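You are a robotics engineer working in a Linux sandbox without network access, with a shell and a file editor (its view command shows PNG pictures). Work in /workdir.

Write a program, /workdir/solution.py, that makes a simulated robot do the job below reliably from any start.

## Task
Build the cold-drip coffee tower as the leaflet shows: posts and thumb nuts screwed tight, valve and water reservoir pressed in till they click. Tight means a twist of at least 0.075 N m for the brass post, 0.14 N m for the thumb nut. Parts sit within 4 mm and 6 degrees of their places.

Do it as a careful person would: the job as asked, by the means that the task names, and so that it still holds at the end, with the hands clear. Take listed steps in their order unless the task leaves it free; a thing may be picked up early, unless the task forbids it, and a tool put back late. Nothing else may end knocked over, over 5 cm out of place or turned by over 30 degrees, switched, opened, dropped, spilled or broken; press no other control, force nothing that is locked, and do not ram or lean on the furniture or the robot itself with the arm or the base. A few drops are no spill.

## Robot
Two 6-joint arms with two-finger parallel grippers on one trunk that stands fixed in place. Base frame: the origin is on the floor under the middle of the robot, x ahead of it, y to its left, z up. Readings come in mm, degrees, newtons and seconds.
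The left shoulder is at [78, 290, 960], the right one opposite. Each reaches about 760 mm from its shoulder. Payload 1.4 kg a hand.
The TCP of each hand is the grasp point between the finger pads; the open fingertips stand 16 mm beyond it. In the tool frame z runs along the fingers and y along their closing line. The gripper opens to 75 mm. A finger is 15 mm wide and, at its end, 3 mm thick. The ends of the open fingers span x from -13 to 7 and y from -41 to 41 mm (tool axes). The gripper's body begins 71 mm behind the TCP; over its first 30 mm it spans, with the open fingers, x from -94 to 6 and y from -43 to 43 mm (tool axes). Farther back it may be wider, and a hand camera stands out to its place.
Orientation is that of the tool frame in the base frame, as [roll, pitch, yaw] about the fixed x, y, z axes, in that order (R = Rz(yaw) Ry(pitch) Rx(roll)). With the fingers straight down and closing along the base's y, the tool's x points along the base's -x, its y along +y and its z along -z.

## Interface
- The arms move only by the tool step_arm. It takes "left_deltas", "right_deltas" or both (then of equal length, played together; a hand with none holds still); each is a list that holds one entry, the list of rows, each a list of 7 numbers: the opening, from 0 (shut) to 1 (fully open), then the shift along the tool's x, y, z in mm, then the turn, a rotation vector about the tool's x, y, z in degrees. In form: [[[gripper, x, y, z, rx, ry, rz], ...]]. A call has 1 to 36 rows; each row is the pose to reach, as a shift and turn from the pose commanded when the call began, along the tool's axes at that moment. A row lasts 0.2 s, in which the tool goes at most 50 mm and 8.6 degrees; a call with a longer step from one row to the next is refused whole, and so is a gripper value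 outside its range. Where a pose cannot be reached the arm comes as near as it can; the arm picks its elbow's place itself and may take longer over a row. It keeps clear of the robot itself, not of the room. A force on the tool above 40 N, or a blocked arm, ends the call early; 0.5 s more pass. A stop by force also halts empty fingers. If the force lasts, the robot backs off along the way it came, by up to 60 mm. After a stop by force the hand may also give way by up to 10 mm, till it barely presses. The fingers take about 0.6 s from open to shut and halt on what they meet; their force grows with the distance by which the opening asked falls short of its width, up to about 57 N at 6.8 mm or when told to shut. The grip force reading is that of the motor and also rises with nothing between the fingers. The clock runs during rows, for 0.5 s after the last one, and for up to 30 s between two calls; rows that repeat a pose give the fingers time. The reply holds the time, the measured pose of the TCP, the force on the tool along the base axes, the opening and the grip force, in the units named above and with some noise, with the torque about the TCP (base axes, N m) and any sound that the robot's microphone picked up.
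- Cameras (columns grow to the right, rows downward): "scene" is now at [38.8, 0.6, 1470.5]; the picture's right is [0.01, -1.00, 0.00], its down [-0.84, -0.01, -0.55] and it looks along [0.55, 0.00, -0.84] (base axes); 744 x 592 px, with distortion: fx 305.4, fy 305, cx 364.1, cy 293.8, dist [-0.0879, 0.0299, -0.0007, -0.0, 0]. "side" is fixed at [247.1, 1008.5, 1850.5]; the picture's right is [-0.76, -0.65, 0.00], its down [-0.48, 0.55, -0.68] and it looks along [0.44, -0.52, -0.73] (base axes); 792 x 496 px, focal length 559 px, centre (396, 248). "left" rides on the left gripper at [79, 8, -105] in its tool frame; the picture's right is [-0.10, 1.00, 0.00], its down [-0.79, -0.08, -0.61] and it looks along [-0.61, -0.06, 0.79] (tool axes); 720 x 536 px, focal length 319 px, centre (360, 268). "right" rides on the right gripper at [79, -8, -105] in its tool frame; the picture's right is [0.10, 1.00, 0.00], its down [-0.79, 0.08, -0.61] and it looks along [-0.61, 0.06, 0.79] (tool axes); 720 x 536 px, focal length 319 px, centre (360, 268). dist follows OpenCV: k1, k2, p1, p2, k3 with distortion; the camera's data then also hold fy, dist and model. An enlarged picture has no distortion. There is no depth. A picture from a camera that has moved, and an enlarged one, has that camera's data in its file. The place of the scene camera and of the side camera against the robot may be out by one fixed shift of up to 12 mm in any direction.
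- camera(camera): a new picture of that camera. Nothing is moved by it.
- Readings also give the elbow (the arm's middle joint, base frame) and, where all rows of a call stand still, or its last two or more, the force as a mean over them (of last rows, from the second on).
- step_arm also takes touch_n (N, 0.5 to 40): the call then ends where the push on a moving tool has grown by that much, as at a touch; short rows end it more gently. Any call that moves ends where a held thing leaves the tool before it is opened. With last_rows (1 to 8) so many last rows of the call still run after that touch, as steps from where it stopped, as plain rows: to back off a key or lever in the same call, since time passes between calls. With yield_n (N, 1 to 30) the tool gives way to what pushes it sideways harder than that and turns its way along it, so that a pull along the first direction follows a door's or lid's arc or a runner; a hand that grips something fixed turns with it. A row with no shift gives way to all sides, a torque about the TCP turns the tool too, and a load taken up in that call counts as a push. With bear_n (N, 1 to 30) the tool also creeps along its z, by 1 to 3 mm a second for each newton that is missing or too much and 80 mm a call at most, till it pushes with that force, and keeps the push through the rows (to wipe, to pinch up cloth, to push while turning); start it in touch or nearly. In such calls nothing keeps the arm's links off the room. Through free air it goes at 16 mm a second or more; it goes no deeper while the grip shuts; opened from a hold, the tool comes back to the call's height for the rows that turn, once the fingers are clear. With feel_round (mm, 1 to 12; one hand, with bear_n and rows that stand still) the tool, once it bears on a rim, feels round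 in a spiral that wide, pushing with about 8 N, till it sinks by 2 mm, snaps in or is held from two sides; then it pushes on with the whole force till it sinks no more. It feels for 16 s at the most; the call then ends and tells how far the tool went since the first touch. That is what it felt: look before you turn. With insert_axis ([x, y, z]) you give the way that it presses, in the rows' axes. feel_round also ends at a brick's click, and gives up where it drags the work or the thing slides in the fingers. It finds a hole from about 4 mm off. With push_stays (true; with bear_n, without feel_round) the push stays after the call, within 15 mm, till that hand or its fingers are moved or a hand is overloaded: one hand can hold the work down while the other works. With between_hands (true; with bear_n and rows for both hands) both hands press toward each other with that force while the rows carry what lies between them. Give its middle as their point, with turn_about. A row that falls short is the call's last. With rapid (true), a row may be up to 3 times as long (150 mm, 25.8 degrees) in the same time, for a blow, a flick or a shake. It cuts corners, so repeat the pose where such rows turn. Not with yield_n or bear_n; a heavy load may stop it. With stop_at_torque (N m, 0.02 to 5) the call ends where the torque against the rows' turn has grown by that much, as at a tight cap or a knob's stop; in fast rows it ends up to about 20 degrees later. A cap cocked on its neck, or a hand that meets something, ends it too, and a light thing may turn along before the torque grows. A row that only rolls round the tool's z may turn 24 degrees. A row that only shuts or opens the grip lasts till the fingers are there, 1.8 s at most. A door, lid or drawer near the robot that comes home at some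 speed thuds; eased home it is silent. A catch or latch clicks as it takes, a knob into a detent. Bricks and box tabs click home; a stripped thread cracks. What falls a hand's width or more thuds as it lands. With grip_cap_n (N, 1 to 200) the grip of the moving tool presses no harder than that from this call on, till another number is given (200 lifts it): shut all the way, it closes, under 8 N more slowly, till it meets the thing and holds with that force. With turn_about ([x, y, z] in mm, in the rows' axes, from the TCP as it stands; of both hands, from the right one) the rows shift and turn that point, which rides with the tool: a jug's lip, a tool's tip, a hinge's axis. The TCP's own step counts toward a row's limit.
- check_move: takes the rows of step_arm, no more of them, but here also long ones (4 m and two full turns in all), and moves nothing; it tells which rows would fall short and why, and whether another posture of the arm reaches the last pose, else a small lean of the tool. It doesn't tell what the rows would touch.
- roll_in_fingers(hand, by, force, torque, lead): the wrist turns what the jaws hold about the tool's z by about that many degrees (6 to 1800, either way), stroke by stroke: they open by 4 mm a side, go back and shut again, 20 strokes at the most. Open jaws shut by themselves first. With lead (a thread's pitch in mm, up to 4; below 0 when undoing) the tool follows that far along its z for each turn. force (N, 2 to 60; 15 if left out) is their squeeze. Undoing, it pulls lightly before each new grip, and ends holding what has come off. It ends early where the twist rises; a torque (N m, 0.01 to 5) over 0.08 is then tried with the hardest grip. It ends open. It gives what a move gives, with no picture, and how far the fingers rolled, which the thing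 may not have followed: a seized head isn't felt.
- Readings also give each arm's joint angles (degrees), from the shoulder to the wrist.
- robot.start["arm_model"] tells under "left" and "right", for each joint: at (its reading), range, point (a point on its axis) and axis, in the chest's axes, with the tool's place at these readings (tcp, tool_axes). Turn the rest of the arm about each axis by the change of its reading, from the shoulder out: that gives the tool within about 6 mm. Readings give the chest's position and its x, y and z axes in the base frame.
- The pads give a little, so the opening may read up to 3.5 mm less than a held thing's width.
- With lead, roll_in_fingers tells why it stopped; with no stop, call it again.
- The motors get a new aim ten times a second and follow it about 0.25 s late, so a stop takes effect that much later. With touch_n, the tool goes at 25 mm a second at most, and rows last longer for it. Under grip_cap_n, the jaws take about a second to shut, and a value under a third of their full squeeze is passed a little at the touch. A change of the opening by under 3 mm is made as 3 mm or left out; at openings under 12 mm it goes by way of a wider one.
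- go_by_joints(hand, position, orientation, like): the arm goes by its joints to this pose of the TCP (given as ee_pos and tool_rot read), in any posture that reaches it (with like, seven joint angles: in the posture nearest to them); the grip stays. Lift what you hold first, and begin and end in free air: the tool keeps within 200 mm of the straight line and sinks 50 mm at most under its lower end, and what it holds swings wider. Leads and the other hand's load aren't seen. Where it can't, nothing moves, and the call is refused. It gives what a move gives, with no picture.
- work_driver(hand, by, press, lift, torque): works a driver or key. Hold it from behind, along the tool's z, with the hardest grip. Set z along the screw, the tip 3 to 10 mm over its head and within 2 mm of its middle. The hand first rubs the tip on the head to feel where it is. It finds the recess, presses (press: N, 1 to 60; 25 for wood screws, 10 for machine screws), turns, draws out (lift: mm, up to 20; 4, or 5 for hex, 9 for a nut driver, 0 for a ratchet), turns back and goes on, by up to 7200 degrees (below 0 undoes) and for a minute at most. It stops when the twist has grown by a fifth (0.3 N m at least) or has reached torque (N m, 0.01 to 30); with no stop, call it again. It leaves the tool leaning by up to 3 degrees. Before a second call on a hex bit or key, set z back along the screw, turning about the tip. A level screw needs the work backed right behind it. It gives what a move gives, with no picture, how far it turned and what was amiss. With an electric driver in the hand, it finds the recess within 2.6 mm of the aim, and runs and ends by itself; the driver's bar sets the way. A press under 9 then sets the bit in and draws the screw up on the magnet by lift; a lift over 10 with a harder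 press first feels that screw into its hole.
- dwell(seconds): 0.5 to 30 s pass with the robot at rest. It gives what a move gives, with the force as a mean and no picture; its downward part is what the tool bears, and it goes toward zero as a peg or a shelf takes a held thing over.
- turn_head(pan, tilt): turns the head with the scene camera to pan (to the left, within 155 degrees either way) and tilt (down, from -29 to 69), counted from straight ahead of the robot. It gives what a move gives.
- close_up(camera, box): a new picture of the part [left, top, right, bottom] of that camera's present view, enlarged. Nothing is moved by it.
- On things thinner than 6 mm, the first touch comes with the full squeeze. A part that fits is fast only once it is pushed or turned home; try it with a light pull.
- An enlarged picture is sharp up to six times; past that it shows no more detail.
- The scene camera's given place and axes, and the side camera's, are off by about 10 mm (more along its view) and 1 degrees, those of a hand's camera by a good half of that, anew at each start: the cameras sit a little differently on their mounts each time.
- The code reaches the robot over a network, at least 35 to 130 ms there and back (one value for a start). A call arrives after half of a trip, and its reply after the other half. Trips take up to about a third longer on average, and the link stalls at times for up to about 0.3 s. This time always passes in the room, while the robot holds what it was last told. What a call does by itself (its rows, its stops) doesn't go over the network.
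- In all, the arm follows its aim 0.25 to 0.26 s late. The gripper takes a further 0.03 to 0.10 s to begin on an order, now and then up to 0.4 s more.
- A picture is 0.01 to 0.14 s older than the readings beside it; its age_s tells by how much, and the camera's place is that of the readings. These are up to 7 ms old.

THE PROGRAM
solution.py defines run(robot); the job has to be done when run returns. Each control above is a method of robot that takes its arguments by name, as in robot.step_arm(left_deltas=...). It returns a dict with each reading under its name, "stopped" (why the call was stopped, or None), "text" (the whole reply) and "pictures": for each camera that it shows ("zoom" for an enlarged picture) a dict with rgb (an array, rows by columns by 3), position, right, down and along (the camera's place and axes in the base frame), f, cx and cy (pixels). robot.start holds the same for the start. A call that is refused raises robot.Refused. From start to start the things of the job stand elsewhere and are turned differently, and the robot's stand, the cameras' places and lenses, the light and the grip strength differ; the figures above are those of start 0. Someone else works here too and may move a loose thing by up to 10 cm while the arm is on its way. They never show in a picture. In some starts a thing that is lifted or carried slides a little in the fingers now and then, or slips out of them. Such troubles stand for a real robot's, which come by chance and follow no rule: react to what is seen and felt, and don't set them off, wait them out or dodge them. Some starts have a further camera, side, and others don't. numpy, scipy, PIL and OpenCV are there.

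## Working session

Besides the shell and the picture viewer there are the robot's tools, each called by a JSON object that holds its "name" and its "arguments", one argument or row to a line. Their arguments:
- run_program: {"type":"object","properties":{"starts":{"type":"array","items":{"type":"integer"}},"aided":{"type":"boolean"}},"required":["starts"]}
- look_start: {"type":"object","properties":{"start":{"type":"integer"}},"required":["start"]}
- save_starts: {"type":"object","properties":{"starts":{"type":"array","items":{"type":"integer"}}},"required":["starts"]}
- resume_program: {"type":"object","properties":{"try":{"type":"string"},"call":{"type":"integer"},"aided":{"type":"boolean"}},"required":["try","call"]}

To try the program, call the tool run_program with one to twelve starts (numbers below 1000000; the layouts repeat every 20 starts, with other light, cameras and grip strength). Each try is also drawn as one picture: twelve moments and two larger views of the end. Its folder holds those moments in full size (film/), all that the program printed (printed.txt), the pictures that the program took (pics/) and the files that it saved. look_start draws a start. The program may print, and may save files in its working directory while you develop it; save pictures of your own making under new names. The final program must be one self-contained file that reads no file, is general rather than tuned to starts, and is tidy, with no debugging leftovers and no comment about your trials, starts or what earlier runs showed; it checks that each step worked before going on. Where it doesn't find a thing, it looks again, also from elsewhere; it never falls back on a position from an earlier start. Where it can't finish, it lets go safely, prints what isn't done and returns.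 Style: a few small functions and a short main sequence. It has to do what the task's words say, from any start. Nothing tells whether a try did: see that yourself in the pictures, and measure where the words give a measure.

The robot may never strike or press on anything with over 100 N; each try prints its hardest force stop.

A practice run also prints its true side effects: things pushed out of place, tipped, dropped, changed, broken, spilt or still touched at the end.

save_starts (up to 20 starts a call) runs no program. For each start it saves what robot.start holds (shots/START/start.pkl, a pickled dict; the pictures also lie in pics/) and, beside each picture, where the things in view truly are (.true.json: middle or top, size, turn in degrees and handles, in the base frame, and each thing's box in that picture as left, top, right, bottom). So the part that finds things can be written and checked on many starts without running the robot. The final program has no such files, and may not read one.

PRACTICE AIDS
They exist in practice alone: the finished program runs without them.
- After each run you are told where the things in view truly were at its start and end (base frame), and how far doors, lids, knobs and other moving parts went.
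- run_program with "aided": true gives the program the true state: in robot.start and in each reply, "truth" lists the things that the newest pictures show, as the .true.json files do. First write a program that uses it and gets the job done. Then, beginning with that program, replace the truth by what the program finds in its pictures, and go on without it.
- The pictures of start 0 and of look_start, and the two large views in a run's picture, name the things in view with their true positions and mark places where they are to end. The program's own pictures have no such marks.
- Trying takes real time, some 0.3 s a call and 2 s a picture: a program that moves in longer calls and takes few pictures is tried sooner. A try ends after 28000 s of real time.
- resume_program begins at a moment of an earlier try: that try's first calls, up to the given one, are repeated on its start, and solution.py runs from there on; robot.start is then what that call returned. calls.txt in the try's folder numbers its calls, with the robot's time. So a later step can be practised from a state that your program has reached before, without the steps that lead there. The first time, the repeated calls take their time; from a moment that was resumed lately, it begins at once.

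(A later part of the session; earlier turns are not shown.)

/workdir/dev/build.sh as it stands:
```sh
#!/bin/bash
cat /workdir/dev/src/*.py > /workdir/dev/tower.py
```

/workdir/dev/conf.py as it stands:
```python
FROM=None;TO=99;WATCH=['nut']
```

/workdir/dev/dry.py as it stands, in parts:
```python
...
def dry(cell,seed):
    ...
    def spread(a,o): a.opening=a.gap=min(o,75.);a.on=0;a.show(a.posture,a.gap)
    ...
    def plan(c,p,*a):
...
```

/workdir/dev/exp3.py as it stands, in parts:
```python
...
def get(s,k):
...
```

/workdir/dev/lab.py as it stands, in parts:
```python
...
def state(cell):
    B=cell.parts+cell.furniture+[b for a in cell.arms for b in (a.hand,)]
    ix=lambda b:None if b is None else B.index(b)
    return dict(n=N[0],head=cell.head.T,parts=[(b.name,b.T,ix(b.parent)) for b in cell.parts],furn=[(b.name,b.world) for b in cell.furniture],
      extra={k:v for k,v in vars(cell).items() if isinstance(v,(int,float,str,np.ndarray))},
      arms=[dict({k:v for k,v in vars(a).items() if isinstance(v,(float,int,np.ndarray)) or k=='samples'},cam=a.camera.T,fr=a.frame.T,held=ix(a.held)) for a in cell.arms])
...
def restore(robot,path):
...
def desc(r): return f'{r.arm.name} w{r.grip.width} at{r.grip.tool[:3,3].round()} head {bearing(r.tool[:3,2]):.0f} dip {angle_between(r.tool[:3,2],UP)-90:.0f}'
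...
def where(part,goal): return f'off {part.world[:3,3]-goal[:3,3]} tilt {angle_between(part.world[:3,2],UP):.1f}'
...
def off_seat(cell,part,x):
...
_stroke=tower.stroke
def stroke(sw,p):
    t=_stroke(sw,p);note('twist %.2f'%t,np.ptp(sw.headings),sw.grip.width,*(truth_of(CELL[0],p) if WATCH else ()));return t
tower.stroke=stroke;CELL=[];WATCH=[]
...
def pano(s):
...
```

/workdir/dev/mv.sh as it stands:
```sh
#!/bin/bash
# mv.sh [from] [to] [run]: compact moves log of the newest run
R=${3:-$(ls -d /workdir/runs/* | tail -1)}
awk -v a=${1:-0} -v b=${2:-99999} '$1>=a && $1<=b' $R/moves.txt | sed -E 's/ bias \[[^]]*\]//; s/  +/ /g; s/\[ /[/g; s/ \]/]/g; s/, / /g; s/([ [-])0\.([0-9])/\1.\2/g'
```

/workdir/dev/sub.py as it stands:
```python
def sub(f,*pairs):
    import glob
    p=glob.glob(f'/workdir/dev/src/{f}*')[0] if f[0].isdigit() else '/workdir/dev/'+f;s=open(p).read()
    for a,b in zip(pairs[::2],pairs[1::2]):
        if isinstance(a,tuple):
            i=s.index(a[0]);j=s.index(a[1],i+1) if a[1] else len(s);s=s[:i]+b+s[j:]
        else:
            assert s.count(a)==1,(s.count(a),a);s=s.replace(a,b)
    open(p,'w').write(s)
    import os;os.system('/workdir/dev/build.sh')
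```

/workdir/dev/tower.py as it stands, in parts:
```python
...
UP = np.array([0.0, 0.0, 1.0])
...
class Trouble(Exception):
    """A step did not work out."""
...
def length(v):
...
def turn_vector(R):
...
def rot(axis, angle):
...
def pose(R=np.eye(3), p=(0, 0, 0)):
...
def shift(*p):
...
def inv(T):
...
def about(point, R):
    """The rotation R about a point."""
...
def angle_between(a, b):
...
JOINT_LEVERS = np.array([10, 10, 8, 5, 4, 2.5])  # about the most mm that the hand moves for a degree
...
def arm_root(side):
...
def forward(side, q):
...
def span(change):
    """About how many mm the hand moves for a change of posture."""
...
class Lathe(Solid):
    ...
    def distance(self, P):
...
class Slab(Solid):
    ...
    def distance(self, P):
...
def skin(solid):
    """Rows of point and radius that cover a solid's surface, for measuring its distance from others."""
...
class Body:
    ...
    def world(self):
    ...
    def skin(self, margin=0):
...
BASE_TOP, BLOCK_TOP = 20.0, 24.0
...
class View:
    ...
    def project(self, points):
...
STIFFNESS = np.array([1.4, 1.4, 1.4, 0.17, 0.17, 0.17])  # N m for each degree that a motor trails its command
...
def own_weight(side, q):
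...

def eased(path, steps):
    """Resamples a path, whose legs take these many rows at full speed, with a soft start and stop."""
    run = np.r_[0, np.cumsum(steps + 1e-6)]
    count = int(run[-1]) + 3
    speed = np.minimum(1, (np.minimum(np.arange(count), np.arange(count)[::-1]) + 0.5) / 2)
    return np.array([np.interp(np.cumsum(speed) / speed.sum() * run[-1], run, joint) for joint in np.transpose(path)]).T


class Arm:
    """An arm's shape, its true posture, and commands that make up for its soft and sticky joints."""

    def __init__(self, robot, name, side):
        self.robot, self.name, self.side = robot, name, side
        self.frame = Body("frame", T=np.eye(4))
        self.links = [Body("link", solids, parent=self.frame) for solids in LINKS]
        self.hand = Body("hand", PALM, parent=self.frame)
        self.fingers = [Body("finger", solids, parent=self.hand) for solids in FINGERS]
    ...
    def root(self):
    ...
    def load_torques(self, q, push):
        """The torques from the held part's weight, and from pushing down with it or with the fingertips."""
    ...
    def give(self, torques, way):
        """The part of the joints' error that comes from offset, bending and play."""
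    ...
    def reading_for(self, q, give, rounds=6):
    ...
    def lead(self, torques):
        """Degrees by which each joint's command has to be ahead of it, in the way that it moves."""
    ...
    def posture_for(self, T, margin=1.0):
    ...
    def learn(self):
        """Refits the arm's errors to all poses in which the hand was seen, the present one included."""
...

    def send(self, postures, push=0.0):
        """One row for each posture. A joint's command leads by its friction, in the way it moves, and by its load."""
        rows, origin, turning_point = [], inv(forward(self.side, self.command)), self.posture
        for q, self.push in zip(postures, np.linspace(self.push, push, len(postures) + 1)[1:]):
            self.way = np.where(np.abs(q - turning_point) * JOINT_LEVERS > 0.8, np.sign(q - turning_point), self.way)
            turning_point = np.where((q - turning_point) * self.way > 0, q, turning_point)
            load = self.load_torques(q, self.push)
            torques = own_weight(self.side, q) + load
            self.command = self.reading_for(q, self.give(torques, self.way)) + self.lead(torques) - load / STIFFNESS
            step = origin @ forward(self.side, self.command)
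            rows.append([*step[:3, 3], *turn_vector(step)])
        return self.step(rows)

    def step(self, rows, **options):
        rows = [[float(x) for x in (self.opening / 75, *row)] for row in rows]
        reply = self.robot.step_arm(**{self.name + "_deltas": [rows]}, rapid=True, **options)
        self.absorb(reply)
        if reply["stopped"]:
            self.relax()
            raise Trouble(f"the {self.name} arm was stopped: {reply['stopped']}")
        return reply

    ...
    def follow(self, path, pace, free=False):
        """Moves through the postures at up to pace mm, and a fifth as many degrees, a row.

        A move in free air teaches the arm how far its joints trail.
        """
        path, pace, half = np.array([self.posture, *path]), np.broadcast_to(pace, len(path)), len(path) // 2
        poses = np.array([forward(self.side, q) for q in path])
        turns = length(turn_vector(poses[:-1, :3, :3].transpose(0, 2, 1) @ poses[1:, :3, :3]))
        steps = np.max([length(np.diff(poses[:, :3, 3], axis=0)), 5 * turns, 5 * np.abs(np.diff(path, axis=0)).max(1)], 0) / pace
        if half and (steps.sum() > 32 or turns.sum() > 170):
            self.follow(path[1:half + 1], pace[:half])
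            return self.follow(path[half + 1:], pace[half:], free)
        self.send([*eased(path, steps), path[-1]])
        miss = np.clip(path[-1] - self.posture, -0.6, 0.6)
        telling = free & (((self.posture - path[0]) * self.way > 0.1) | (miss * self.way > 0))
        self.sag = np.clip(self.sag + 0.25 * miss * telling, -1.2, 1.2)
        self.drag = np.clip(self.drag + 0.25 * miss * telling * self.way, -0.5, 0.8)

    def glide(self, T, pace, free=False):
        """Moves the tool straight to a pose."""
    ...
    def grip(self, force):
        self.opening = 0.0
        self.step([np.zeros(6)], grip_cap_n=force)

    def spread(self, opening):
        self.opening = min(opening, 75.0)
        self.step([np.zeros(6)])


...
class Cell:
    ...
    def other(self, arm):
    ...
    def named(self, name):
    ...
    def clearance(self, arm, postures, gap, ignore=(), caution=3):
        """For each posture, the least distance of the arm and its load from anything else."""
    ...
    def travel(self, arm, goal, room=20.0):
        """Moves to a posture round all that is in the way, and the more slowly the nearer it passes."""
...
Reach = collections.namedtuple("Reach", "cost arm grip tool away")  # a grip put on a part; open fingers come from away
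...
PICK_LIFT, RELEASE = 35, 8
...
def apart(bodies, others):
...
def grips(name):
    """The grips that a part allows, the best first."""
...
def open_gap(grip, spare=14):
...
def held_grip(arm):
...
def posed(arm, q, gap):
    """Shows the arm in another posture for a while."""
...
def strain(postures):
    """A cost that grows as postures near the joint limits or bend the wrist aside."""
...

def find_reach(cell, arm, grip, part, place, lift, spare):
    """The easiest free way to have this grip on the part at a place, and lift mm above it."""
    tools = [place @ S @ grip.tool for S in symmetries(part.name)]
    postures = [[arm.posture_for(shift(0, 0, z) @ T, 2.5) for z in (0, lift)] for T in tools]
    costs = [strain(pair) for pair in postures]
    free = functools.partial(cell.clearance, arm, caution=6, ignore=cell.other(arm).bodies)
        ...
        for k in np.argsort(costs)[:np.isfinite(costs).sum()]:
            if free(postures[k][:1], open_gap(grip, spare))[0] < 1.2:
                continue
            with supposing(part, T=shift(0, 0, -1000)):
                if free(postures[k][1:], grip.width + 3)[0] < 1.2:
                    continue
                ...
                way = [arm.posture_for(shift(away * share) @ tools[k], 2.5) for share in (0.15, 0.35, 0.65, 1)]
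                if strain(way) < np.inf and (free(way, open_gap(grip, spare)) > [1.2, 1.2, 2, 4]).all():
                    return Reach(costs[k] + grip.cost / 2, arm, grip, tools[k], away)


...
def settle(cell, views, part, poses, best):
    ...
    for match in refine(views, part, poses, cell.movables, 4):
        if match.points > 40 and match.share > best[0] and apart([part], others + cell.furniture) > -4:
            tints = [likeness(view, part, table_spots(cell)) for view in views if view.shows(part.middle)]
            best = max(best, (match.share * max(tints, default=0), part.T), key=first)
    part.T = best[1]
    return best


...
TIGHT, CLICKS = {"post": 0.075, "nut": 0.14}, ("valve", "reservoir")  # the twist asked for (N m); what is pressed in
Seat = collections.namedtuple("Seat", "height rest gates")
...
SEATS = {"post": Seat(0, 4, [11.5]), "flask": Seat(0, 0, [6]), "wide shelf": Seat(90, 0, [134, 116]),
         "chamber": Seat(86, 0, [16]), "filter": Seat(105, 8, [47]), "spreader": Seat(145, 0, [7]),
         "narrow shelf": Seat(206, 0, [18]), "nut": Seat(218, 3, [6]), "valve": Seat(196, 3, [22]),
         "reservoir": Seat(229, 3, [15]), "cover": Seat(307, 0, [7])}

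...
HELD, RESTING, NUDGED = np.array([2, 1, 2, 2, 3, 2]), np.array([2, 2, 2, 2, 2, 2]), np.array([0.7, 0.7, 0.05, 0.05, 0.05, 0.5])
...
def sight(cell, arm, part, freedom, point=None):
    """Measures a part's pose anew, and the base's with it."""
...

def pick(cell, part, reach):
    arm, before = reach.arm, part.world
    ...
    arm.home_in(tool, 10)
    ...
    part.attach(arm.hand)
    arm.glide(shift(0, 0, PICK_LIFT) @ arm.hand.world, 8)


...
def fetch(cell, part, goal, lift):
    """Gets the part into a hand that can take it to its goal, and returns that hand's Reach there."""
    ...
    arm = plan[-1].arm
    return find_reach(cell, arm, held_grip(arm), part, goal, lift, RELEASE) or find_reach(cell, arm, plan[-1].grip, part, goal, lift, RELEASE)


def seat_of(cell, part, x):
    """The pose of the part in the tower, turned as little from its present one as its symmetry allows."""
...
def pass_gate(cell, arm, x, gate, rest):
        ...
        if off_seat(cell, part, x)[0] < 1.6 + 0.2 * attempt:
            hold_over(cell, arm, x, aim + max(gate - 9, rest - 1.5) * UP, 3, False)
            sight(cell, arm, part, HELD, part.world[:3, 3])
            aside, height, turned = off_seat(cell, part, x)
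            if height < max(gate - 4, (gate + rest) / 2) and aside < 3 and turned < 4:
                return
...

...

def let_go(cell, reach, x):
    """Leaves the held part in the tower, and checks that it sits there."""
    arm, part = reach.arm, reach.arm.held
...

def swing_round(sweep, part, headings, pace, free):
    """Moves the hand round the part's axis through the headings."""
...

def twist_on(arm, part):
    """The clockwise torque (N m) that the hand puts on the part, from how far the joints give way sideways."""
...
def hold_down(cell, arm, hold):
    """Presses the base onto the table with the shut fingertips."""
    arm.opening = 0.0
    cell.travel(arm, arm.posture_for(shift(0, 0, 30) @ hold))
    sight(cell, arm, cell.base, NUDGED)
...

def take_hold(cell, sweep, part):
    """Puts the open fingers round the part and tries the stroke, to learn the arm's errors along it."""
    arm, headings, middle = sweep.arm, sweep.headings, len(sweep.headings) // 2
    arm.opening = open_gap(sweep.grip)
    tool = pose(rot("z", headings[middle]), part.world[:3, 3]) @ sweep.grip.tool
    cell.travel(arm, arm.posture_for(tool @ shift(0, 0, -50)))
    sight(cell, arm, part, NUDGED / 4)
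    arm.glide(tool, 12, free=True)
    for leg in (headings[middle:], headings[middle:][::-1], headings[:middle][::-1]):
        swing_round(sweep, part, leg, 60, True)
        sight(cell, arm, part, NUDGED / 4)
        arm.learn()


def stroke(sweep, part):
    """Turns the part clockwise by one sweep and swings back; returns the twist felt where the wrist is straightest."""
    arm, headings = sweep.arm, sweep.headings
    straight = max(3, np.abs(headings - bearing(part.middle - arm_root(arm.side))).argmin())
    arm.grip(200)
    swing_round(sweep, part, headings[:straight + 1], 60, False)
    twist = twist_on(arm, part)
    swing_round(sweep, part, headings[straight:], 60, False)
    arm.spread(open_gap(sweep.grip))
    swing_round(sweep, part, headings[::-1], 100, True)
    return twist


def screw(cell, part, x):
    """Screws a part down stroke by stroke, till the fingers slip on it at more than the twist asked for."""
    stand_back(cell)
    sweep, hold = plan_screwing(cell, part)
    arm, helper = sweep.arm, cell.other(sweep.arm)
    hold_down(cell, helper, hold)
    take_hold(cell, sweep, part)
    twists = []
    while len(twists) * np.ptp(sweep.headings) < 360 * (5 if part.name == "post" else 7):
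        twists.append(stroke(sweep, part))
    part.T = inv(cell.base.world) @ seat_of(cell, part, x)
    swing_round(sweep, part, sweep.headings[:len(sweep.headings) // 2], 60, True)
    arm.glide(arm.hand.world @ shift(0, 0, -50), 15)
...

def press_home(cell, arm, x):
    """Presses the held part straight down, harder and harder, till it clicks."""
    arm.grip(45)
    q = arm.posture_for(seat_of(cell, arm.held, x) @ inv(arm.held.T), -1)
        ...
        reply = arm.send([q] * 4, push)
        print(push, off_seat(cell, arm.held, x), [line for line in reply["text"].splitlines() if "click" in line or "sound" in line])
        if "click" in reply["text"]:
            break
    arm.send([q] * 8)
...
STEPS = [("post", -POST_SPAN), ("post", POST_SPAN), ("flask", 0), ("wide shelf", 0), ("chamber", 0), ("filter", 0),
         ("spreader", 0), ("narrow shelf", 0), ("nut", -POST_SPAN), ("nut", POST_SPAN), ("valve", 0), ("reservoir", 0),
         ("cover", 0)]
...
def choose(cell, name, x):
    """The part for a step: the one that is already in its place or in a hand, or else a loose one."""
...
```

```bash
cd /workdir/dev && R=/workdir/runs/023_start28; bash mv.sh 716 745 $R | cut -c1-230
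```

```text
718 LOOK .79 ['left' 'scene' 'right'] left [-.85 .61 -1.18] .45 right [-.09 .95 .7] .09 | base 0,0.00 [-.12 -.01 -.01] [.01 .03 .01] | nut 150,0.75 [-2.05 -.16 .15] [.37 .81 -.38]
719 1078.9 l 6 p [581.8 166.1 1020.8] lag [-.3 -1.09 1.07 -1.09 -.3 .3] --+--+ gap 21.1 29.0 F [1.6 -1.4 .6] [.03 .02 .0]
720 1080.5 l 5 p [580.8 165.2 1012.7] lag [.18 -.97 .45 -.42 -.28 .22] +-+--+ gap 21.1 29.5 F [2.2 -.2 .7] [.0 .04 -.04]
723 LOOK .79 ['left' 'scene' 'right'] left [.09 .35 .77] .15 right [.02 -.17 .26] .09 | base 10,0.98 [-.11 -.01 -.01] [0. .03 -.04] | nut 147,0.73 [.04 .07 -.13] [.18 .14 -.18]
724 1083.0 l 4 p [579.8 165.9 1008.7] lag [.17 -.85 .45 -.72 .3 .17] +-+-++ gap 21.1 28.9 F [2.6 .1 .1] [.02 .03 .01]
725 1084.4 l 4 p [580.3 165.6 1006.1] lag [.14 .56 .51 -.65 .22 .11] +++-++ gap 21.1 28.9 F [-1.3 -.2 .8] [.04 .0 -.01]
725 ## nut aside .5 height 10.5 turned .2
726 1086.4 l 7 p [580.3 165.7 1000.9] lag [.16 .53 1.27 -1.37 .26 .16] +++-++ gap 21.1 29.5 F [-.4 1.1 3.6] [-.1 .13 -.04]
729 LOOK .74 ['left' 'scene' 'right'] left [.73 -.27 .47] .13 right [-1.23 .06 .05] .16 | base 21,0.98 [.13 -0. 0.] [.03 .07 .03] | nut 147,0.64 [.81 -.06 -1.36] [.38 -.03 -.39]
729 ## nut aside .9 height 6.1 turned .6
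730 1089.8 l 8 p [582.8 165.3 1011.5] lag [.26 -.32 -.59 .11 .38 -.04] ++-+++ gap 21.1 29.9 F [.0 .5 -.8] [.0 -.02 -.01]
731 1091.4 l 5 p [581.1 164.5 1012.7] lag [.08 -.97 .57 -.92 .18 .04] +-+-++ gap 21.1 29.4 F [.8 .0 -.4] [-.02 .02 .0]
734 LOOK .74 ['left' 'scene' 'right'] left [-.08 .16 -.26] .16 right [.41 -.2 -.01] .03 | base 12,0.98 [-.67 .75 0.] [0. .07 .58] | nut 149,0.69 [-.38 -.14 .45] [.39 -.71 -.4]
735 1094.0 l 4 p [579.1 165.4 1008.6] lag [.04 .47 .25 .12 .28 -.41] +++++- gap 21.1 29.3 F [-2.3 1.1 -1.5] [-.03 -.01 .02]
736 1095.4 l 4 p [580.6 165.8 1007.9] lag [-.38 .45 .79 -1.06 .31 -.4] -++-+- gap 21.1 29.0 F [-.6 -.3 .0] [-.02 .04 .02]
736 ## nut aside .6 height 12.5 turned .3
737 1097.4 l 7 p [584.3 167.4 1002.9] lag [-.14 .33 1.49 -.83 .32 -.33] -++-+- gap 21.1 28.9 F [.6 -.6 2.8] [-.01 .05 .0]
740 LOOK .75 ['left' 'scene' 'right'] left [.16 -.52 -.18] .31 right [.02 .05 .04] .04 | base 13,0.94 [-.17 .01 0.] [0. .06 -0.] | nut 147,0.68 [.06 .09 .03] [.09 -.4 -.09]
740 ## nut aside 4.2 height 7.3 turned 1.1
741 1100.8 l 8 p [582.5 167.1 1019.5] lag [.25 .45 -.83 .76 .29 -.27] ++-++- gap 21.1 29.3 F [-.3 1.8 -1.0] [.02 -.01 -.01]
742 1102.5 l 5 p [581.8 165.6 1013.5] lag [.06 -1.07 .67 -.73 .07 -.09] +-+-+- gap 21.1 29.1 F [2.1 -.2 .3] [-.01 -.02 .0]
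745 LOOK .75 ['left' 'scene' 'right'] left [-.05 .75 -.41] .18 right [.18 .01 -.04] .04 | base 12,0.79 [-.18 .03 .01] [-0. .06 0.] | nut 151,0.70 [-.14 -.13 .21] [.32 .3 -.31]
```

```bash
cd /workdir/dev && R=/workdir/runs/023_start28; ls $R/pics | sed -n '1,3p'; ls $R/v0729* $R/v0723*; python - <<'EOF'
import cv2,glob,numpy as np
R='/workdir/runs/023_start28/'
ims=[cv2.imread(f) for n in('0723','0729') for f in sorted(glob.glob(R+f'v{n}*'))]
ims=[cv2.resize(i,(720,536)) for i in ims]
cv2.imwrite('/workdir/pics/a.jpg',np.vstack([np.hstack([ims[0],ims[1]]),np.hstack([ims[3],ims[4]])]))
EOF
```

```text
000_left.json
000_left.png
000_right.json
/workdir/runs/023_start28/v0723l0.jpg
/workdir/runs/023_start28/v0723r2.jpg
/workdir/runs/023_start28/v0723s1.jpg
/workdir/runs/023_start28/v0729l0.jpg
/workdir/runs/023_start28/v0729r2.jpg
/workdir/runs/023_start28/v0729s1.jpg
```

View /workdir/pics/a.jpg

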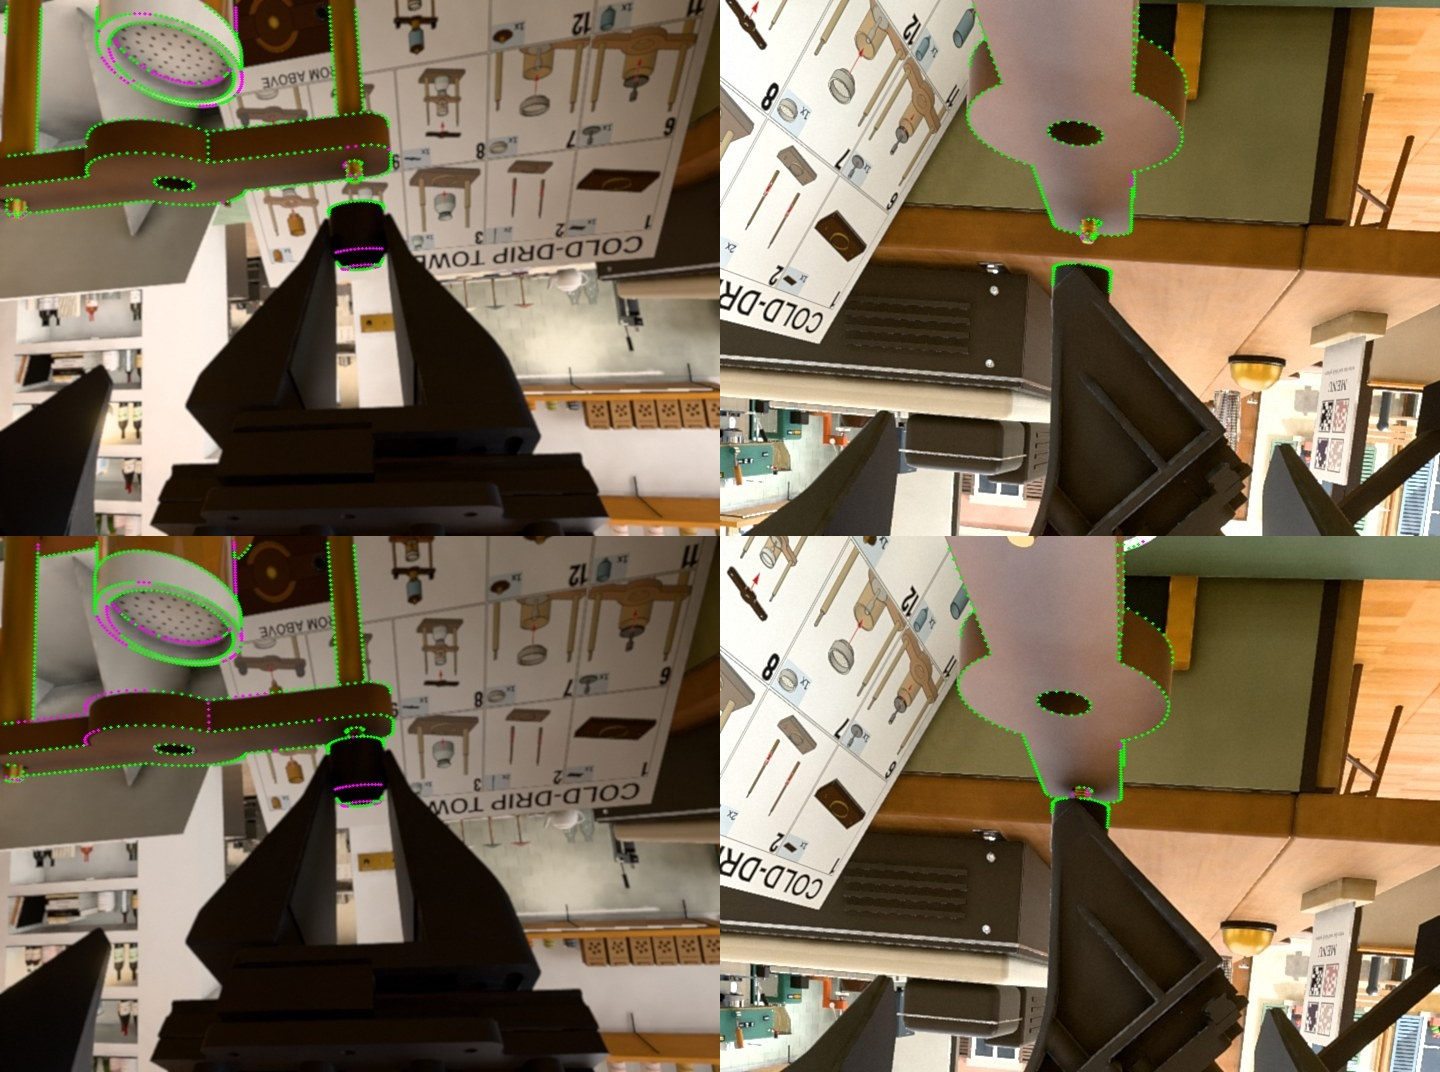

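```bash
cd /workdir/dev
python - <<'EOF'
from sub import sub
sub('70','"narrow shelf": Seat(206, 0, [18]), "nut": Seat(218, 3, [6]), "valve": Seat(196, 3, [22]),\n         "reservoir": Seat(229, 3, [15]), "cover": Seat(307, 0, [7])}',
 '"narrow shelf": Seat(205, 0, [19]), "nut": Seat(217.5, 6, [7.5]), "valve": Seat(195, 4, [22]),\n         "reservoir": Seat(228, 4, [15]), "cover": Seat(306, 0, [7])}',
 'max(gate - 9, rest - 1.5) * UP','max(gate - 9, rest - 3) * UP',
 'height < max(gate - 4, (gate + rest) / 2)','height < max(gate - 4, rest + 2.5)',
 '''    return find_reach(cell, arm, held_grip(arm), part, goal, lift, RELEASE) or find_reach(cell, arm, plan[-1].grip, part, goal, lift, RELEASE)
''','''    for grip, room in itertools.product((held_grip(arm), plan[-1].grip), (1.2, -0.5)):
        reach = find_reach(cell, arm, grip, part, goal, lift, RELEASE, room)
        if reach:
            return reach
    raise Trouble(f"the {part.name} sits badly in the hand")
''')
sub('50','def find_reach(cell, arm, grip, part, place, lift, spare):','def find_reach(cell, arm, grip, part, place, lift, spare, room=1.2):',
 'open_gap(grip, spare))[0] < 1.2:','open_gap(grip, spare))[0] < room:','grip.width + 3)[0] < 1.2:','grip.width + 3)[0] < room:','> [1.2, 1.2, 2, 4])','> room + np.array([0, 0, 0.8, 2.8]))')
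sub('80','''def screw(cell, part, x):''','''def start_thread(cell, reach, x):
    """Gives the held part a short turn under a light push, so that its thread catches; returns the turned Reach."""
    arm, axis = reach.arm, reach.arm.held.world[:3, 3]
    for angle in range(-30, 0, 5):
        R = rot("z", angle)
        way = [arm.posture_for(about(axis, R) @ shift(share * reach.away) @ arm.hand.world) for share in (0, 0.5, 1)]
        if strain(way) < np.inf and cell.clearance(arm, way, open_gap(reach.grip), [arm.held]).min() > 1:
            arm.send([arm.posture] * 2, 3)
            arm.send([arm.posture_for(about(axis, rot("z", a)) @ arm.hand.world, -5) for a in np.linspace(0, angle, 8)], 3)
            arm.send([arm.posture] * 2)
            sight(cell, arm, arm.held, HELD, axis)
            if off_seat(cell, arm.held, x)[0] > 2.5:
                raise Trouble(f"the thread of the {arm.held.name} does not catch")
            return reach._replace(away=R @ reach.away)
    return reach


def screw(cell, part, x):''','(5 if part.name == "post" else 7)','(5 if part.name == "post" else 8)',
'''        print(push, off_seat(cell, arm.held, x), [line for line in reply["text"].splitlines() if "click" in line or "sound" in line])
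        if "click" in reply["text"]:
''','''        sight(cell, arm, arm.held, HELD)
        off_seat(cell, arm.held, x)
        if "click" in str(reply.get("heard")):
''','arm.grip(45)','arm.grip(200)')
sub('90','''        let_go(cell, reach, x)
''','''        let_go(cell, start_thread(cell, reach, x) if part.name in TIGHT else reach, x)
''')
sub('lab.py',"B=cell.parts+cell.furniture+[b for a in cell.arms for b in (a.hand,)]\n    ix=lambda b:None if b is None else B.index(b)","B=cell.parts+cell.furniture+[b for a in cell.arms for b in (a.hand,)]\n    ix=lambda b:None if b not in B else B.index(b)")
EOF
echo "FROM=8;TO=99;WATCH=['nut']" > conf.py
```

```text
(no output)
```

{"name": "resume_program", "arguments": {
  "try": "023_start28",
  "call": 697,
  "aided": true
}}

```text
start 28: the program ran to its end; ended at 1549 s after 392 calls; force stops 0; side effects: none; picture: runs/024_start28/film.png
truly, at the start (base frame, mm): drip tower base middle [566.0, 102.0, 755.0], turned -104.0 degrees; wide-holed shelf middle [460.0, 118.0, 746.0], turned -100.0 degrees; narrow-holed shelf middle [350.0, 137.0, 746.0], turned -115.0 degrees; coffee flask middle [393.0, 375.0, 777.0], turned 171.0 degrees; amber brewing chamber middle [492.0, 393.0, 773.0], turned -18.0 degrees; steel filter middle [308.0, -5.0, 759.0], turned -142.0 degrees; drip spreader middle [444.0, 277.0, 749.0], turned 124.0 degrees; reservoir cover middle [616.0, 304.0, 754.0], turned -133.0 degrees; brass post middle [558.0, -206.0, 876.0], turned -96.0 degrees; thumb nut middle [484.0, -189.0, 776.0], turned -96.0 degrees; brass post middle [552.0, -270.0, 876.0], turned -96.0 degrees; thumb nut middle [478.0, -253.0, 776.0], turned -96.0 degrees; drip valve middle [384.0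, -34.0, 756.0], turned 104.0 degrees; water reservoir middle [372.0, 18.0, 769.0], turned -103.0 degrees; parts block middle [525.0, -182.0, 757.0], turned -96.0 degrees; leaflet middle [703.0, -242.0, 873.0], turned 80.0 degrees
truly, at the end (base frame, mm): drip tower base middle [565.0, 102.0, 755.0], turned -104.0 degrees; wide-holed shelf middle [565.0, 102.0, 856.0], turned -104.0 degrees; narrow-holed shelf middle [565.0, 102.0, 971.0], turned -104.0 degrees; coffee flask middle [565.0, 100.0, 797.0], turned 141.0 degrees; amber brewing chamber middle [566.0, 101.0, 879.0], turned -47.0 degrees; steel filter middle [567.0, 101.0, 885.0], turned -112.0 degrees; drip spreader middle [566.0, 101.0, 915.0], turned 103.0 degrees; reservoir cover middle [616.0, 304.0, 754.0], turned -133.0 degrees; brass post middle [583.0, 174.0, 872.0], turned -64.0 degrees; thumb nut middle [583.0, 174.0, 989.0], turned -110.0 degrees; brass post middle [548.0, 29.0, 872.0], turned -64.0 degrees; thumb nut middle [548.0, 29.0, 995.0], turned -92.0 degrees; drip valve middle [384.0, -34.0, 756.0], turned 104.0 degrees; water reservoir middle [372.0, 18.0, 769.0], turned -103.0 degrees; menu stand middle [459.0, 696.0, 1006.0], turned -108.0 degrees
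== step8: call 697 t=1042.0 wall=1122
    nut [-74.2   0.  989. ] 0 base ([565.0, 102.0, 755.0], -104.0)
== step9: call 1007 t=1467.8 wall=2308
Trying the nut again: no room for the left arm.
Trying the nut again: no room for the left arm.
Trying the nut again: no room for the left arm.
Trying the nut again: no room for the left arm.
Trying the nut again: no room for the left arm.
Trying the nut again: no room for the left arm.
Stopping, as the nut could not be mounted. Not done: nut, valve, reservoir, cover.
```

```bash
cd /workdir/dev; R=/workdir/runs/024_start28; grep '##' $R/moves.txt | grep -v twist | cut -c1-130 | head -16;  grep twist $R/moves.txt | awk '{printf "%s/%s/%s ", $4,$9,$10}' | sed 's/\.0//g; s/\]//g'; grep twist $R/moves.txt | head -1; grep -E 'heard' $R/odd.txt
```

```text
697 ## STEP 8 nut
705 ## PLAN nut 0.0s [('left', 4, 21.8, 19, 45)]
726 ## nut aside 0.2 height 11.0 turned 0.3
730 ## nut aside 0.8 height 6.6 turned 0.4
736 ## nut aside 0.7 height 6.6 turned 0.1
741 ## nut aside 0.7 height 6.4 turned 1.4
1007 ## STEP 9 nut
1015 ## PLAN nut 0.0s [('right', 5, 21.8, 19, 45)]
1036 ## nut aside 0.8 height 10.1 turned 0.3
1040 ## nut aside 1.0 height 6.7 turned 0.4
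1046 ## nut aside 0.4 height 6.7 turned 0.6
1051 ## nut aside 0.5 height 6.0 turned 1.0
1053 ## TROUBLE no room for the left arm ['do_step', 'mount', 'screw', 'hold_down', 'travel', '__init__']
1060 ## TROUBLE no room for the left arm ['do_step', 'mount', 'screw', 'hold_down', 'travel', '__init__']
1067 ## TROUBLE no room for the left arm ['do_step', 'mount', 'screw', 'hold_down', 'travel', '__init__']
1074 ## TROUBLE no room for the left arm ['do_step', 'mount', 'screw', 'hold_down', 'travel', '__init__']
0.11/995/-166 -03/995/122 08/994/50 09/994/-22 -01/994/-94 03/994/-165 07/994/123 02/993/51 03/993/-21 01/993/-93 03/993/-165 02/993/124 08/992/52 08/992/-19 05/992/-91 03/992/-163 07/992/125 08/991/54 03/991/-18 -03/991/-90 03/991/-162 02/991/127 01/990/55 01/990/-18 0.12/990/-90 04/990/-162 -01/990/126 -08/989/55 -03/989/-17 03/989/-76 0.47/989/-107 0.45/989/-108 0.53/989/-108 0.47/989/-108 0.44/989/-108 0.44/989/-109 0.48/989/-109 0.38/989/-110 0.44/989/-110 0.35/989/-110 768 ## twist 0.11 72 21.8 [583.0, 174.0, 995.0] -166.0 0
```

```bash
cd /workdir/dev && for s in 21 27 28; do grep -E 'twist|STEP [012] ' /workdir/runs/023_start$s/moves.txt | awk '{if($3=="STEP")printf "\n"; else {printf "%s ", $4; w=$5" "$6}} END{print w}' | sed 's/0\.//g'; done; bash mv.sh 768 775 | cut -c1-40
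```

```text
-06 04 08 07 03 03 06 -01 16 07 07 20 14 18 
12 17 06 05 20 08 01 13 17 14 13 32 27 35 38 
126 11

-02 06 04 03 04 06 03 04 07 01 08 10 14 10 
17 14 20 01 09 05 05 12 10 14 15 24 02 12 07 14 30 15 21 18 27 29 28 15 
78 11

27 14 09 28 18 12 15 29 26 25 21 25 47 30 
17 06 -06 05 -01 17 02 13 24 09 03 13 22 11 23 
126 11
768 ## twist .11 72 21.8 [583.0 174.0 99
769 1142.6 l 1 p [583.2 162.3 1005.] lag
770 1144.6 l 7 p [582.3 165.9 1005.5] la
771 1146.6 l 7 p [582.8 168.4 1004.8] la
772 1147.6 l 1 p [584. 168.3 1006.] lag 
773 1149.7 l 7 p [583. 162.2 1006.1] lag
774 ## twist -.03 72 21.8 [583.0 174.0 9
775 1150.8 l 1 p [582.8 162.5 1006.5] la
```

```bash
cd /workdir/dev && python - <<'EOF'
from sub import sub
sub('40',('def eased(','class Arm:'),'''def row_counts(side, path, pace):
    """How many rows each leg of a path takes at up to pace mm, and a fifth as many degrees, a row."""
    poses = np.array([forward(side, q) for q in path])
    turns = length(turn_vector(poses[:-1, :3, :3].transpose(0, 2, 1) @ poses[1:, :3, :3]))
    return np.max([length(np.diff(poses[:, :3, 3], axis=0)), 5 * turns, 5 * np.abs(np.diff(path, axis=0)).max(1)], 0) / pace


def eased(side, path, pace):
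    """One posture for each row along a path, with a soft start and stop."""
    run = np.r_[0, np.cumsum(row_counts(side, path, pace) + 1e-6)]
    count = int(run[-1]) + 3
    speed = np.r_[np.minimum(1, (np.minimum(np.arange(count), np.arange(count)[::-1]) + 0.5) / 2), 0]
    return list(np.array([np.interp(np.cumsum(speed) / speed.sum() * run[-1], run, joint) for joint in np.transpose(path)]).T)


''',
('    def send(self','        reply = self.robot.step_arm'),'''    def send(self, postures, push=0.0, openings=None):
        """One row for each posture. A joint's command leads by its friction, in the way it moves, and by its load."""
        rows, origin, turning_point = [], inv(forward(self.side, self.command)), self.posture
        pushes = np.linspace(self.push, push, len(postures) + 1)[1:]
        for q, self.push, self.opening in zip(postures, pushes, openings or itertools.repeat(self.opening)):
            self.way = np.where(np.abs(q - turning_point) * JOINT_LEVERS > 0.8, np.sign(q - turning_point), self.way)
            turning_point = np.where((q - turning_point) * self.way > 0, q, turning_point)
            load = self.load_torques(q, self.push)
            torques = own_weight(self.side, q) + load
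            self.command = self.reading_for(q, self.give(torques, self.way)) + self.lead(torques) - load / STIFFNESS
            rows.append(self.row(origin @ forward(self.side, self.command)))
        return self.step(rows)

    def row(self, move=np.eye(4)):
        return np.r_[self.opening / 75, move[:3, 3], turn_vector(move)].tolist()

    def step(self, rows, **options):
''',
('        poses = np.array([forward(self.side, q) for q in path])\n        turns','            self.follow(path[1:half'),'''        counts = row_counts(self.side, path, pace)
        if half and (counts.sum() > 32 or counts @ pace > 5 * 170):
''','self.send([*eased(path, steps), path[-1]])','self.send(eased(self.side, path, pace))',
'self.step([np.zeros(6)], grip_cap_n=force)','self.step([self.row()], grip_cap_n=force)','self.step([np.zeros(6)])','self.step([self.row()], grip_cap_n=200)')
sub('80',('def swing_round(','def twist_on'),'''def path_round(sweep, part):
    """The postures in which the hand passes round the part's axis, clockwise."""
    path = [sweep.arm.posture_for(pose(rot("z", h), part.world[:3, 3]) @ sweep.grip.tool, -1) for h in sweep.headings]
    if any(q is None for q in path):
        raise Trouble(f"the {sweep.arm.name} arm cannot turn the {part.name}")
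    return path


''','''    arm.opening = 0.0
    cell.travel(arm, arm.posture_for(shift(0, 0, 30) @ hold))''','''    arm.spread(0)
    cell.travel(arm, arm.posture_for(shift(0, 0, 30) @ hold))''',
('def take_hold(','def start_thread'),'''def take_hold(cell, sweep, part):
    """Puts the open fingers round the part and tries the stroke, to learn the arm's errors along it."""
    arm, middle = sweep.arm, len(sweep.headings) // 2
    arm.spread(open_gap(sweep.grip))
    tool = pose(rot("z", sweep.headings[middle]), part.world[:3, 3]) @ sweep.grip.tool
    cell.travel(arm, arm.posture_for(tool @ shift(0, 0, -50)))
    sight(cell, arm, part, NUDGED / 4)
    arm.glide(tool, 12, free=True)
    for leg in (np.s_[middle::-1], np.s_[:middle + 1], np.s_[middle:]):
        arm.follow(path_round(sweep, part)[leg], 60, free=True)
        sight(cell, arm, part, NUDGED / 4)
        arm.learn()


def stroke(sweep, part, shut):
    """Ends the stroke under way, swings back open, and turns on till the wrist is straight; returns the twist felt there."""
    arm, path = sweep.arm, path_round(sweep, part)
    here, straight = span(path - arm.posture).argmin(), max(3, np.abs(np.array(path)[:, 4] - 90).argmin())
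    legs = [(eased(arm.side, path[here:] + path[-1:], 70), arm.opening),
            (path[-1:] + eased(arm.side, path[::-1], 100), open_gap(sweep.grip)),
            (path[:1] + eased(arm.side, path[:straight + 1], 70), shut)]
    postures, openings = zip(*[(q, opening) for leg, opening in legs for q in leg])
    for k in range(0, len(postures), 36):
        arm.send(postures[k:k + 36], 0, openings[k:k + 36])
    return twist_on(arm, part)


def tighten(sweep, part):
    """Strokes for all the turns of the thread, and on till the twist has risen by what is asked, or for two turns more."""
    per_turn, pitch, twists = 360 / np.ptp(sweep.headings), 1.0, []
    needed = int(SEATS[part.name].rest / pitch * per_turn) + 1
    while len(twists) < needed + 2 * per_turn:
        gently = part.name == "nut" and len(twists) < needed + per_turn
        twists.append(stroke(sweep, part, (sweep.grip.width - 5) * gently))
        if len(twists) >= needed + max(2, per_turn / 2) and min(twists[-2:]) > np.median(twists[:needed]) + 1.3 * TIGHT[part.name]:
            break


''',('    twists = []\n    while len(twists) * np.ptp','def press_home'),'''    tighten(sweep, part)
    arm.spread(open_gap(sweep.grip))
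    arm.glide(pose(rot("z", np.median(sweep.headings)), part.world[:3, 3]) @ sweep.grip.tool, 60)
    arm.glide(arm.hand.world @ shift(0, 0, -50), 15)
    helper.send([helper.posture] * 5)
    helper.glide(shift(0, 0, 30) @ helper.hand.world, 10)
    height, rest = SEATS[part.name][:2]
    part.T = shift(x, 0, BASE_TOP + height + rest / 2)
    sight(cell, arm, part, [0.2, 0.2, 3, 0.1, 0.1, 0], part.world[:3, 3] + 20 * UP)
    if off_seat(cell, part, x)[1] > 0.7 * rest:
        raise Trouble(f"the {part.name} has not gone down its thread")
    part.T = shift(x, 0, BASE_TOP + height)


''')
sub('lab.py','''def stroke(sw,p):
    t=_stroke(sw,p)''','''def stroke(sw,p,*a):
    t=_stroke(sw,p,*a)''')
sub('dry.py','def stroke(sw,p):','def stroke(sw,p,*a):')
EOF
cat > dbg.py <<'EOF'
"""setup(s,k): dry cell with steps <k done ideally"""
from dry import *
def setup(s,k):
    cell=restore(None,f'cells/{s%20+20}.pkl');C=pickle.load(open('truecams.pkl','rb'))[s%20+20][0]
    if s%20==14: cell.named('valve')[0].T=cell.head.T@inv(C)@pickle.load(open('true_valve.pkl','rb'))[34]
    if s%20==12: cell.named('reservoir')[0].T=cell.head.T@inv(C)@pose(rot('z',-14)@rot('y',53),(693,-144,771))@shift(0,0,-42.5)
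    dry(cell,s)
    for n,x in STEPS[:k]: p=choose(cell,n,x);p.parent=cell.base;p.T=shift(x,0,BASE_TOP+SEATS[n].height)
    return cell,choose(cell,*STEPS[k]),STEPS[k][1]
def nearest(cell,arm,q,gap,caution=3):
    with posed(arm,q,gap):
        mine=[(f'L{i+1}',l.skin(caution+3)) for i,l in enumerate(arm.links[1:])]+[('hand',arm.hand.skin(caution))]+[(b.name,b.skin()) for b in arm.fingers+([arm.held] if arm.held else [])]
        return sorted((round(float((o.distance(r[:,:3])-r[:,3]).min()),1),n,o.name) for n,r in mine for o in cell.furniture+cell.movables if o not in arm.bodies and o is not arm.held)[:3]
EOF
cat > t40.py <<'EOF'
from dbg import *
for s,k in ((24,0),(29,0),(32,0),(37,11)):
    cell,p,x=setup(s,k);seat=SEATS[p.name];lift=seat.gates[0]+20
    r=fetch(cell,p,shift(0,0,seat.rest)@seat_of(cell,p,x),lift);a=r.arm;g=a.posture_for(shift(0,0,lift)@r.tool)
    print(s,p.world[:3,3],desc(r),'\n ',a.posture,nearest(cell,a,a.posture,a.gap),'\n ',g,nearest(cell,a,g,a.gap))
EOF
export OMP_NUM_THREADS=1 OPENBLAS_NUM_THREADS=1; time python t40.py
```

```text
24 [ 509.79 -525.39  799.  ] right w15.8 at[-0. -2. 71.] head 25 dip 30 
  [-27.15  24.72 121.9  -26.62  88.12  -1.09] [(-1.5, 'post', 'post'), (1.1, 'finger', 'post'), (3.0, 'finger', 'post')] 
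  [ 18.86  35.83 104.17 -19.85  84.66  -3.08] [(24.5, 'post', 'base'), (50.7, 'L1', 'trunk'), (55.4, 'post', 'table')]
29 [ 632.29 -421.55  798.99] right w15.8 at[-1. -2. 71.] head 28 dip 30 
  [-11.94  38.85  97.91 -16.78  90.23   0.14] [(-0.7, 'post', 'post'), (1.5, 'finger', 'post'), (2.6, 'finger', 'post')] 
  [ 25.47  47.37  83.26 -10.61  87.98  -1.16] [(24.5, 'post', 'base'), (44.8, 'L1', 'trunk'), (55.5, 'post', 'table')]
32 [ 649.28 -198.67  798.99] right w15.8 at[ 0. -2. 71.] head 43 dip 20 
  [  8.76  41.4  103.15 -34.52  86.08  -1.42] [(-0.4, 'post', 'post'), (1.9, 'finger', 'post'), (2.2, 'finger', 'post')] 
  [ 38.35  66.93  53.81 -10.68  85.7   -1.56] [(24.5, 'post', 'base'), (32.2, 'L1', 'trunk'), (50.9, 'hand', 'wide shelf')]
37 [ 679.59 -482.2   780.95] right w58.0 at[-2. -5. 77.] head 27 dip 20 
  [-31.05  66.46  60.91  -5.41  60.4   41.3 ] [(-0.5, 'reservoir', 'leaflet'), (9.1, 'finger', 'leaflet'), (29.4, 'hand', 'leaflet')] 
  [24.94 14.97 85.94  9.11 87.71 -0.83] [(25.1, 'reservoir', 'valve'), (50.6, 'reservoir', 'narrow shelf'), (57.5, 'L1', 'trunk')]
real	0m3.228s
user	0m2.945s
sys	0m0.099s
```

```bash
cd /workdir/dev && python - <<'EOF'
from sub import sub
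sub('60','''        if match.points > 40 and match.share > best[0] and apart([part], others + cell.furniture) > -4:
''','''        if (match.points > 40 and match.share > best[0] and apart([part], others + cell.furniture) > -4
                and all(length(part.middle - other.middle) > 12 for other in others)):
''')
sub('70','''def pick(cell, part, reach):''','''def lift_off(cell, arm):
    """Lifts the part just grasped: straight up, or aslant where something overhangs it."""
    def room(move):
        way = [arm.posture_for(shift(move * share) @ arm.hand.world) for share in (0.15, 0.3, 0.5, 0.75, 1)]
        return min(*cell.clearance(arm, way, arm.gap, [cell.block, cell.furniture[1]]), 3) if strain(way) < np.inf else -np.inf

    moves = [PICK_LIFT * UP] + [np.r_[aside, PICK_LIFT] for r in (15, 35, 70) for aside in arc(0, 0, r)[::4]]
    on_block = cell.block.distance(arm.held.world[None, :3, 3])[0] < 10 and arm.held.world[2, 2] > 0.99
    move = moves[0] if on_block or room(moves[0]) == 3 else max(moves, key=lambda move: room(move) - length(move) / 50)
    arm.glide(shift(move) @ arm.hand.world, 8)


def pick(cell, part, reach):''','''    arm.glide(shift(0, 0, PICK_LIFT) @ arm.hand.world, 8)
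''','''    lift_off(cell, arm)
''')
EOF
cat > t41.py <<'EOF'
from dbg import *
for a in sys.argv[1:]:
    s,k=map(int,a.split(':'))
    cell,p,x=setup(s,k);seat=SEATS[p.name];lift=seat.gates[0]+20;goal=shift(0,0,seat.rest)@seat_of(cell,p,x)
    g=lambda r:f'{r.arm.name[0]}{r.grip.width:.0f}/{r.grip.tool[2,3]:.0f}/{angle_between(r.grip.tool[:3,2],UP)-90:.0f}'
    R=lambda *w:sorted({g(r) for r in (find_reach(cell,a,gr,p,*w) for gr in grips(p.name) for a in cell.arms) if r})
    print(s,p.name,p.middle,p.world[:3,2],'r',[round(length((p.middle-a.root[:3,3]-arm_root(a.side))[:2])) for a in cell.arms],sorted((round(apart([p],[o])),o.name) for o in cell.parts+cell.furniture[2:] if o is not p)[:3])
    print('  starts',R(p.world,PICK_LIFT,14)[:9],'\n  ends',R(goal,lift,RELEASE)[:9])
EOF
export OMP_NUM_THREADS=1 OPENBLAS_NUM_THREADS=1; time python t41.py 24:6 34:6 25:10 37:10 38:10 30:2 32:8 35:8
python - <<'EOF'
from dbg import *
ims=[]
for s,k in ((24,6),(34,6),(25,10),(37,10),(38,10),(30,2)):
    cell,p,x=setup(s,k);c,v,tr=pano(s);v.camera=cell.head;u,w=v.project(p.middle).astype(int)
    im=cv2.copyMakeBorder(v.rgb[...,::-1].copy(),250,250,250,250,0)[w:w+500,u:u+500].copy();cv2.putText(im,str(s),(5,25),0,1,(0,0,255),2);ims.append(im)
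cv2.imwrite('/workdir/pics/a.jpg',np.vstack([np.hstack(ims[:3]),np.hstack(ims[3:])]))
EOF
```

```text
24 spreader [683.29 135.4  749.48] [-0. -0.  1.] r [645, 760] [(12, 'counter'), (44, 'leaflet'), (60, 'base')]
  starts [] 
  ends ['l54/10/-30', 'l54/12/-15', 'l54/14/0', 'l54/16/10', 'l54/17/20', 'r54/14/0', 'r54/16/10', 'r54/17/20', 'r54/18/30']
34 spreader [775.31 353.91 749.5 ] [-0. -0.  1.] r [717, 969] [(54, 'leaflet'), (55, 'counter'), (60, 'base')]
  starts [] 
  ends ['l54/14/0', 'l54/16/10', 'l54/17/20', 'l54/18/30', 'l54/19/38', 'l54/20/45', 'l54/21/52', 'r54/14/0']
25 valve [642.83 -86.85 755.8 ] [-0.58 -0.81 -0.  ] r [700, 621] [(4, 'block'), (19, 'leaflet'), (58, 'base')]
  starts [] 
  ends ['l32/27/0', 'l32/38/0', 'l32/39/10', 'l32/40/20', 'l32/41/30', 'l32/42/38', 'l32/42/45', 'l32/43/0', 'l32/45/10']
37 valve [ 589.55 -222.53  755.74] [ 0.13  0.99 -0.01] r [744, 535] [(3, 'block'), (24, 'leaflet'), (43, 'base')]
  starts [] 
  ends ['l32/27/0', 'l32/36/-15', 'l32/38/0', 'l32/39/10', 'l32/40/20', 'l32/41/-15', 'l32/41/30', 'l32/42/38', 'l32/43/0']
38 valve [524.34 -53.88 755.82] [-0.17 -0.98 -0.01] r [584, 526] [(18, 'block'), (30, 'base'), (33, 'reservoir')]
  starts [] 
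  ends ['l32/27/0', 'l32/38/0', 'l32/39/10', 'l32/40/20', 'l32/41/30', 'l32/42/38', 'l32/42/45', 'l32/43/0', 'l32/43/52']
30 flask [710.48  95.16 777.49] [-0.  0.  1.] r [682, 761] [(31, 'leaflet'), (60, 'base'), (60, 'block')]
  starts ['l64/27/38'] 
  ends ['r64/27/38', 'r64/27/45', 'r64/28/52']
32 nut [ 571.76 -206.67  775.52] [-0. -0.  1.] r [720, 520] [(0, 'block'), (44, 'nut'), (60, 'base')]
  starts ['r22/17/20', 'r22/18/30', 'r22/19/38', 'r22/19/45', 'r22/20/52', 'r22/21/60', 'r22/21/75', 'r22/22/90'] 
  ends ['l22/13/-15', 'l22/14/0', 'l22/16/10', 'l22/17/20', 'l22/18/30', 'l22/19/38', 'l22/19/45', 'r22/11/-30', 'r22/13/-15']
35 nut [ 612.72 -247.66  775.53] [-0. -0.  1.] r [778, 555] [(0, 'block'), (44, 'nut'), (60, 'base')]
  starts ['r22/19/38', 'r22/19/45', 'r22/20/52', 'r22/21/60', 'r22/21/75'] 
  ends ['l22/13/-15', 'l22/14/0', 'l22/16/10', 'l22/17/20', 'l22/18/30', 'l22/19/38', 'r22/11/-30', 'r22/13/-15', 'r22/14/0']
real	0m16.355s
user	0m16.255s
sys	0m0.040s
```

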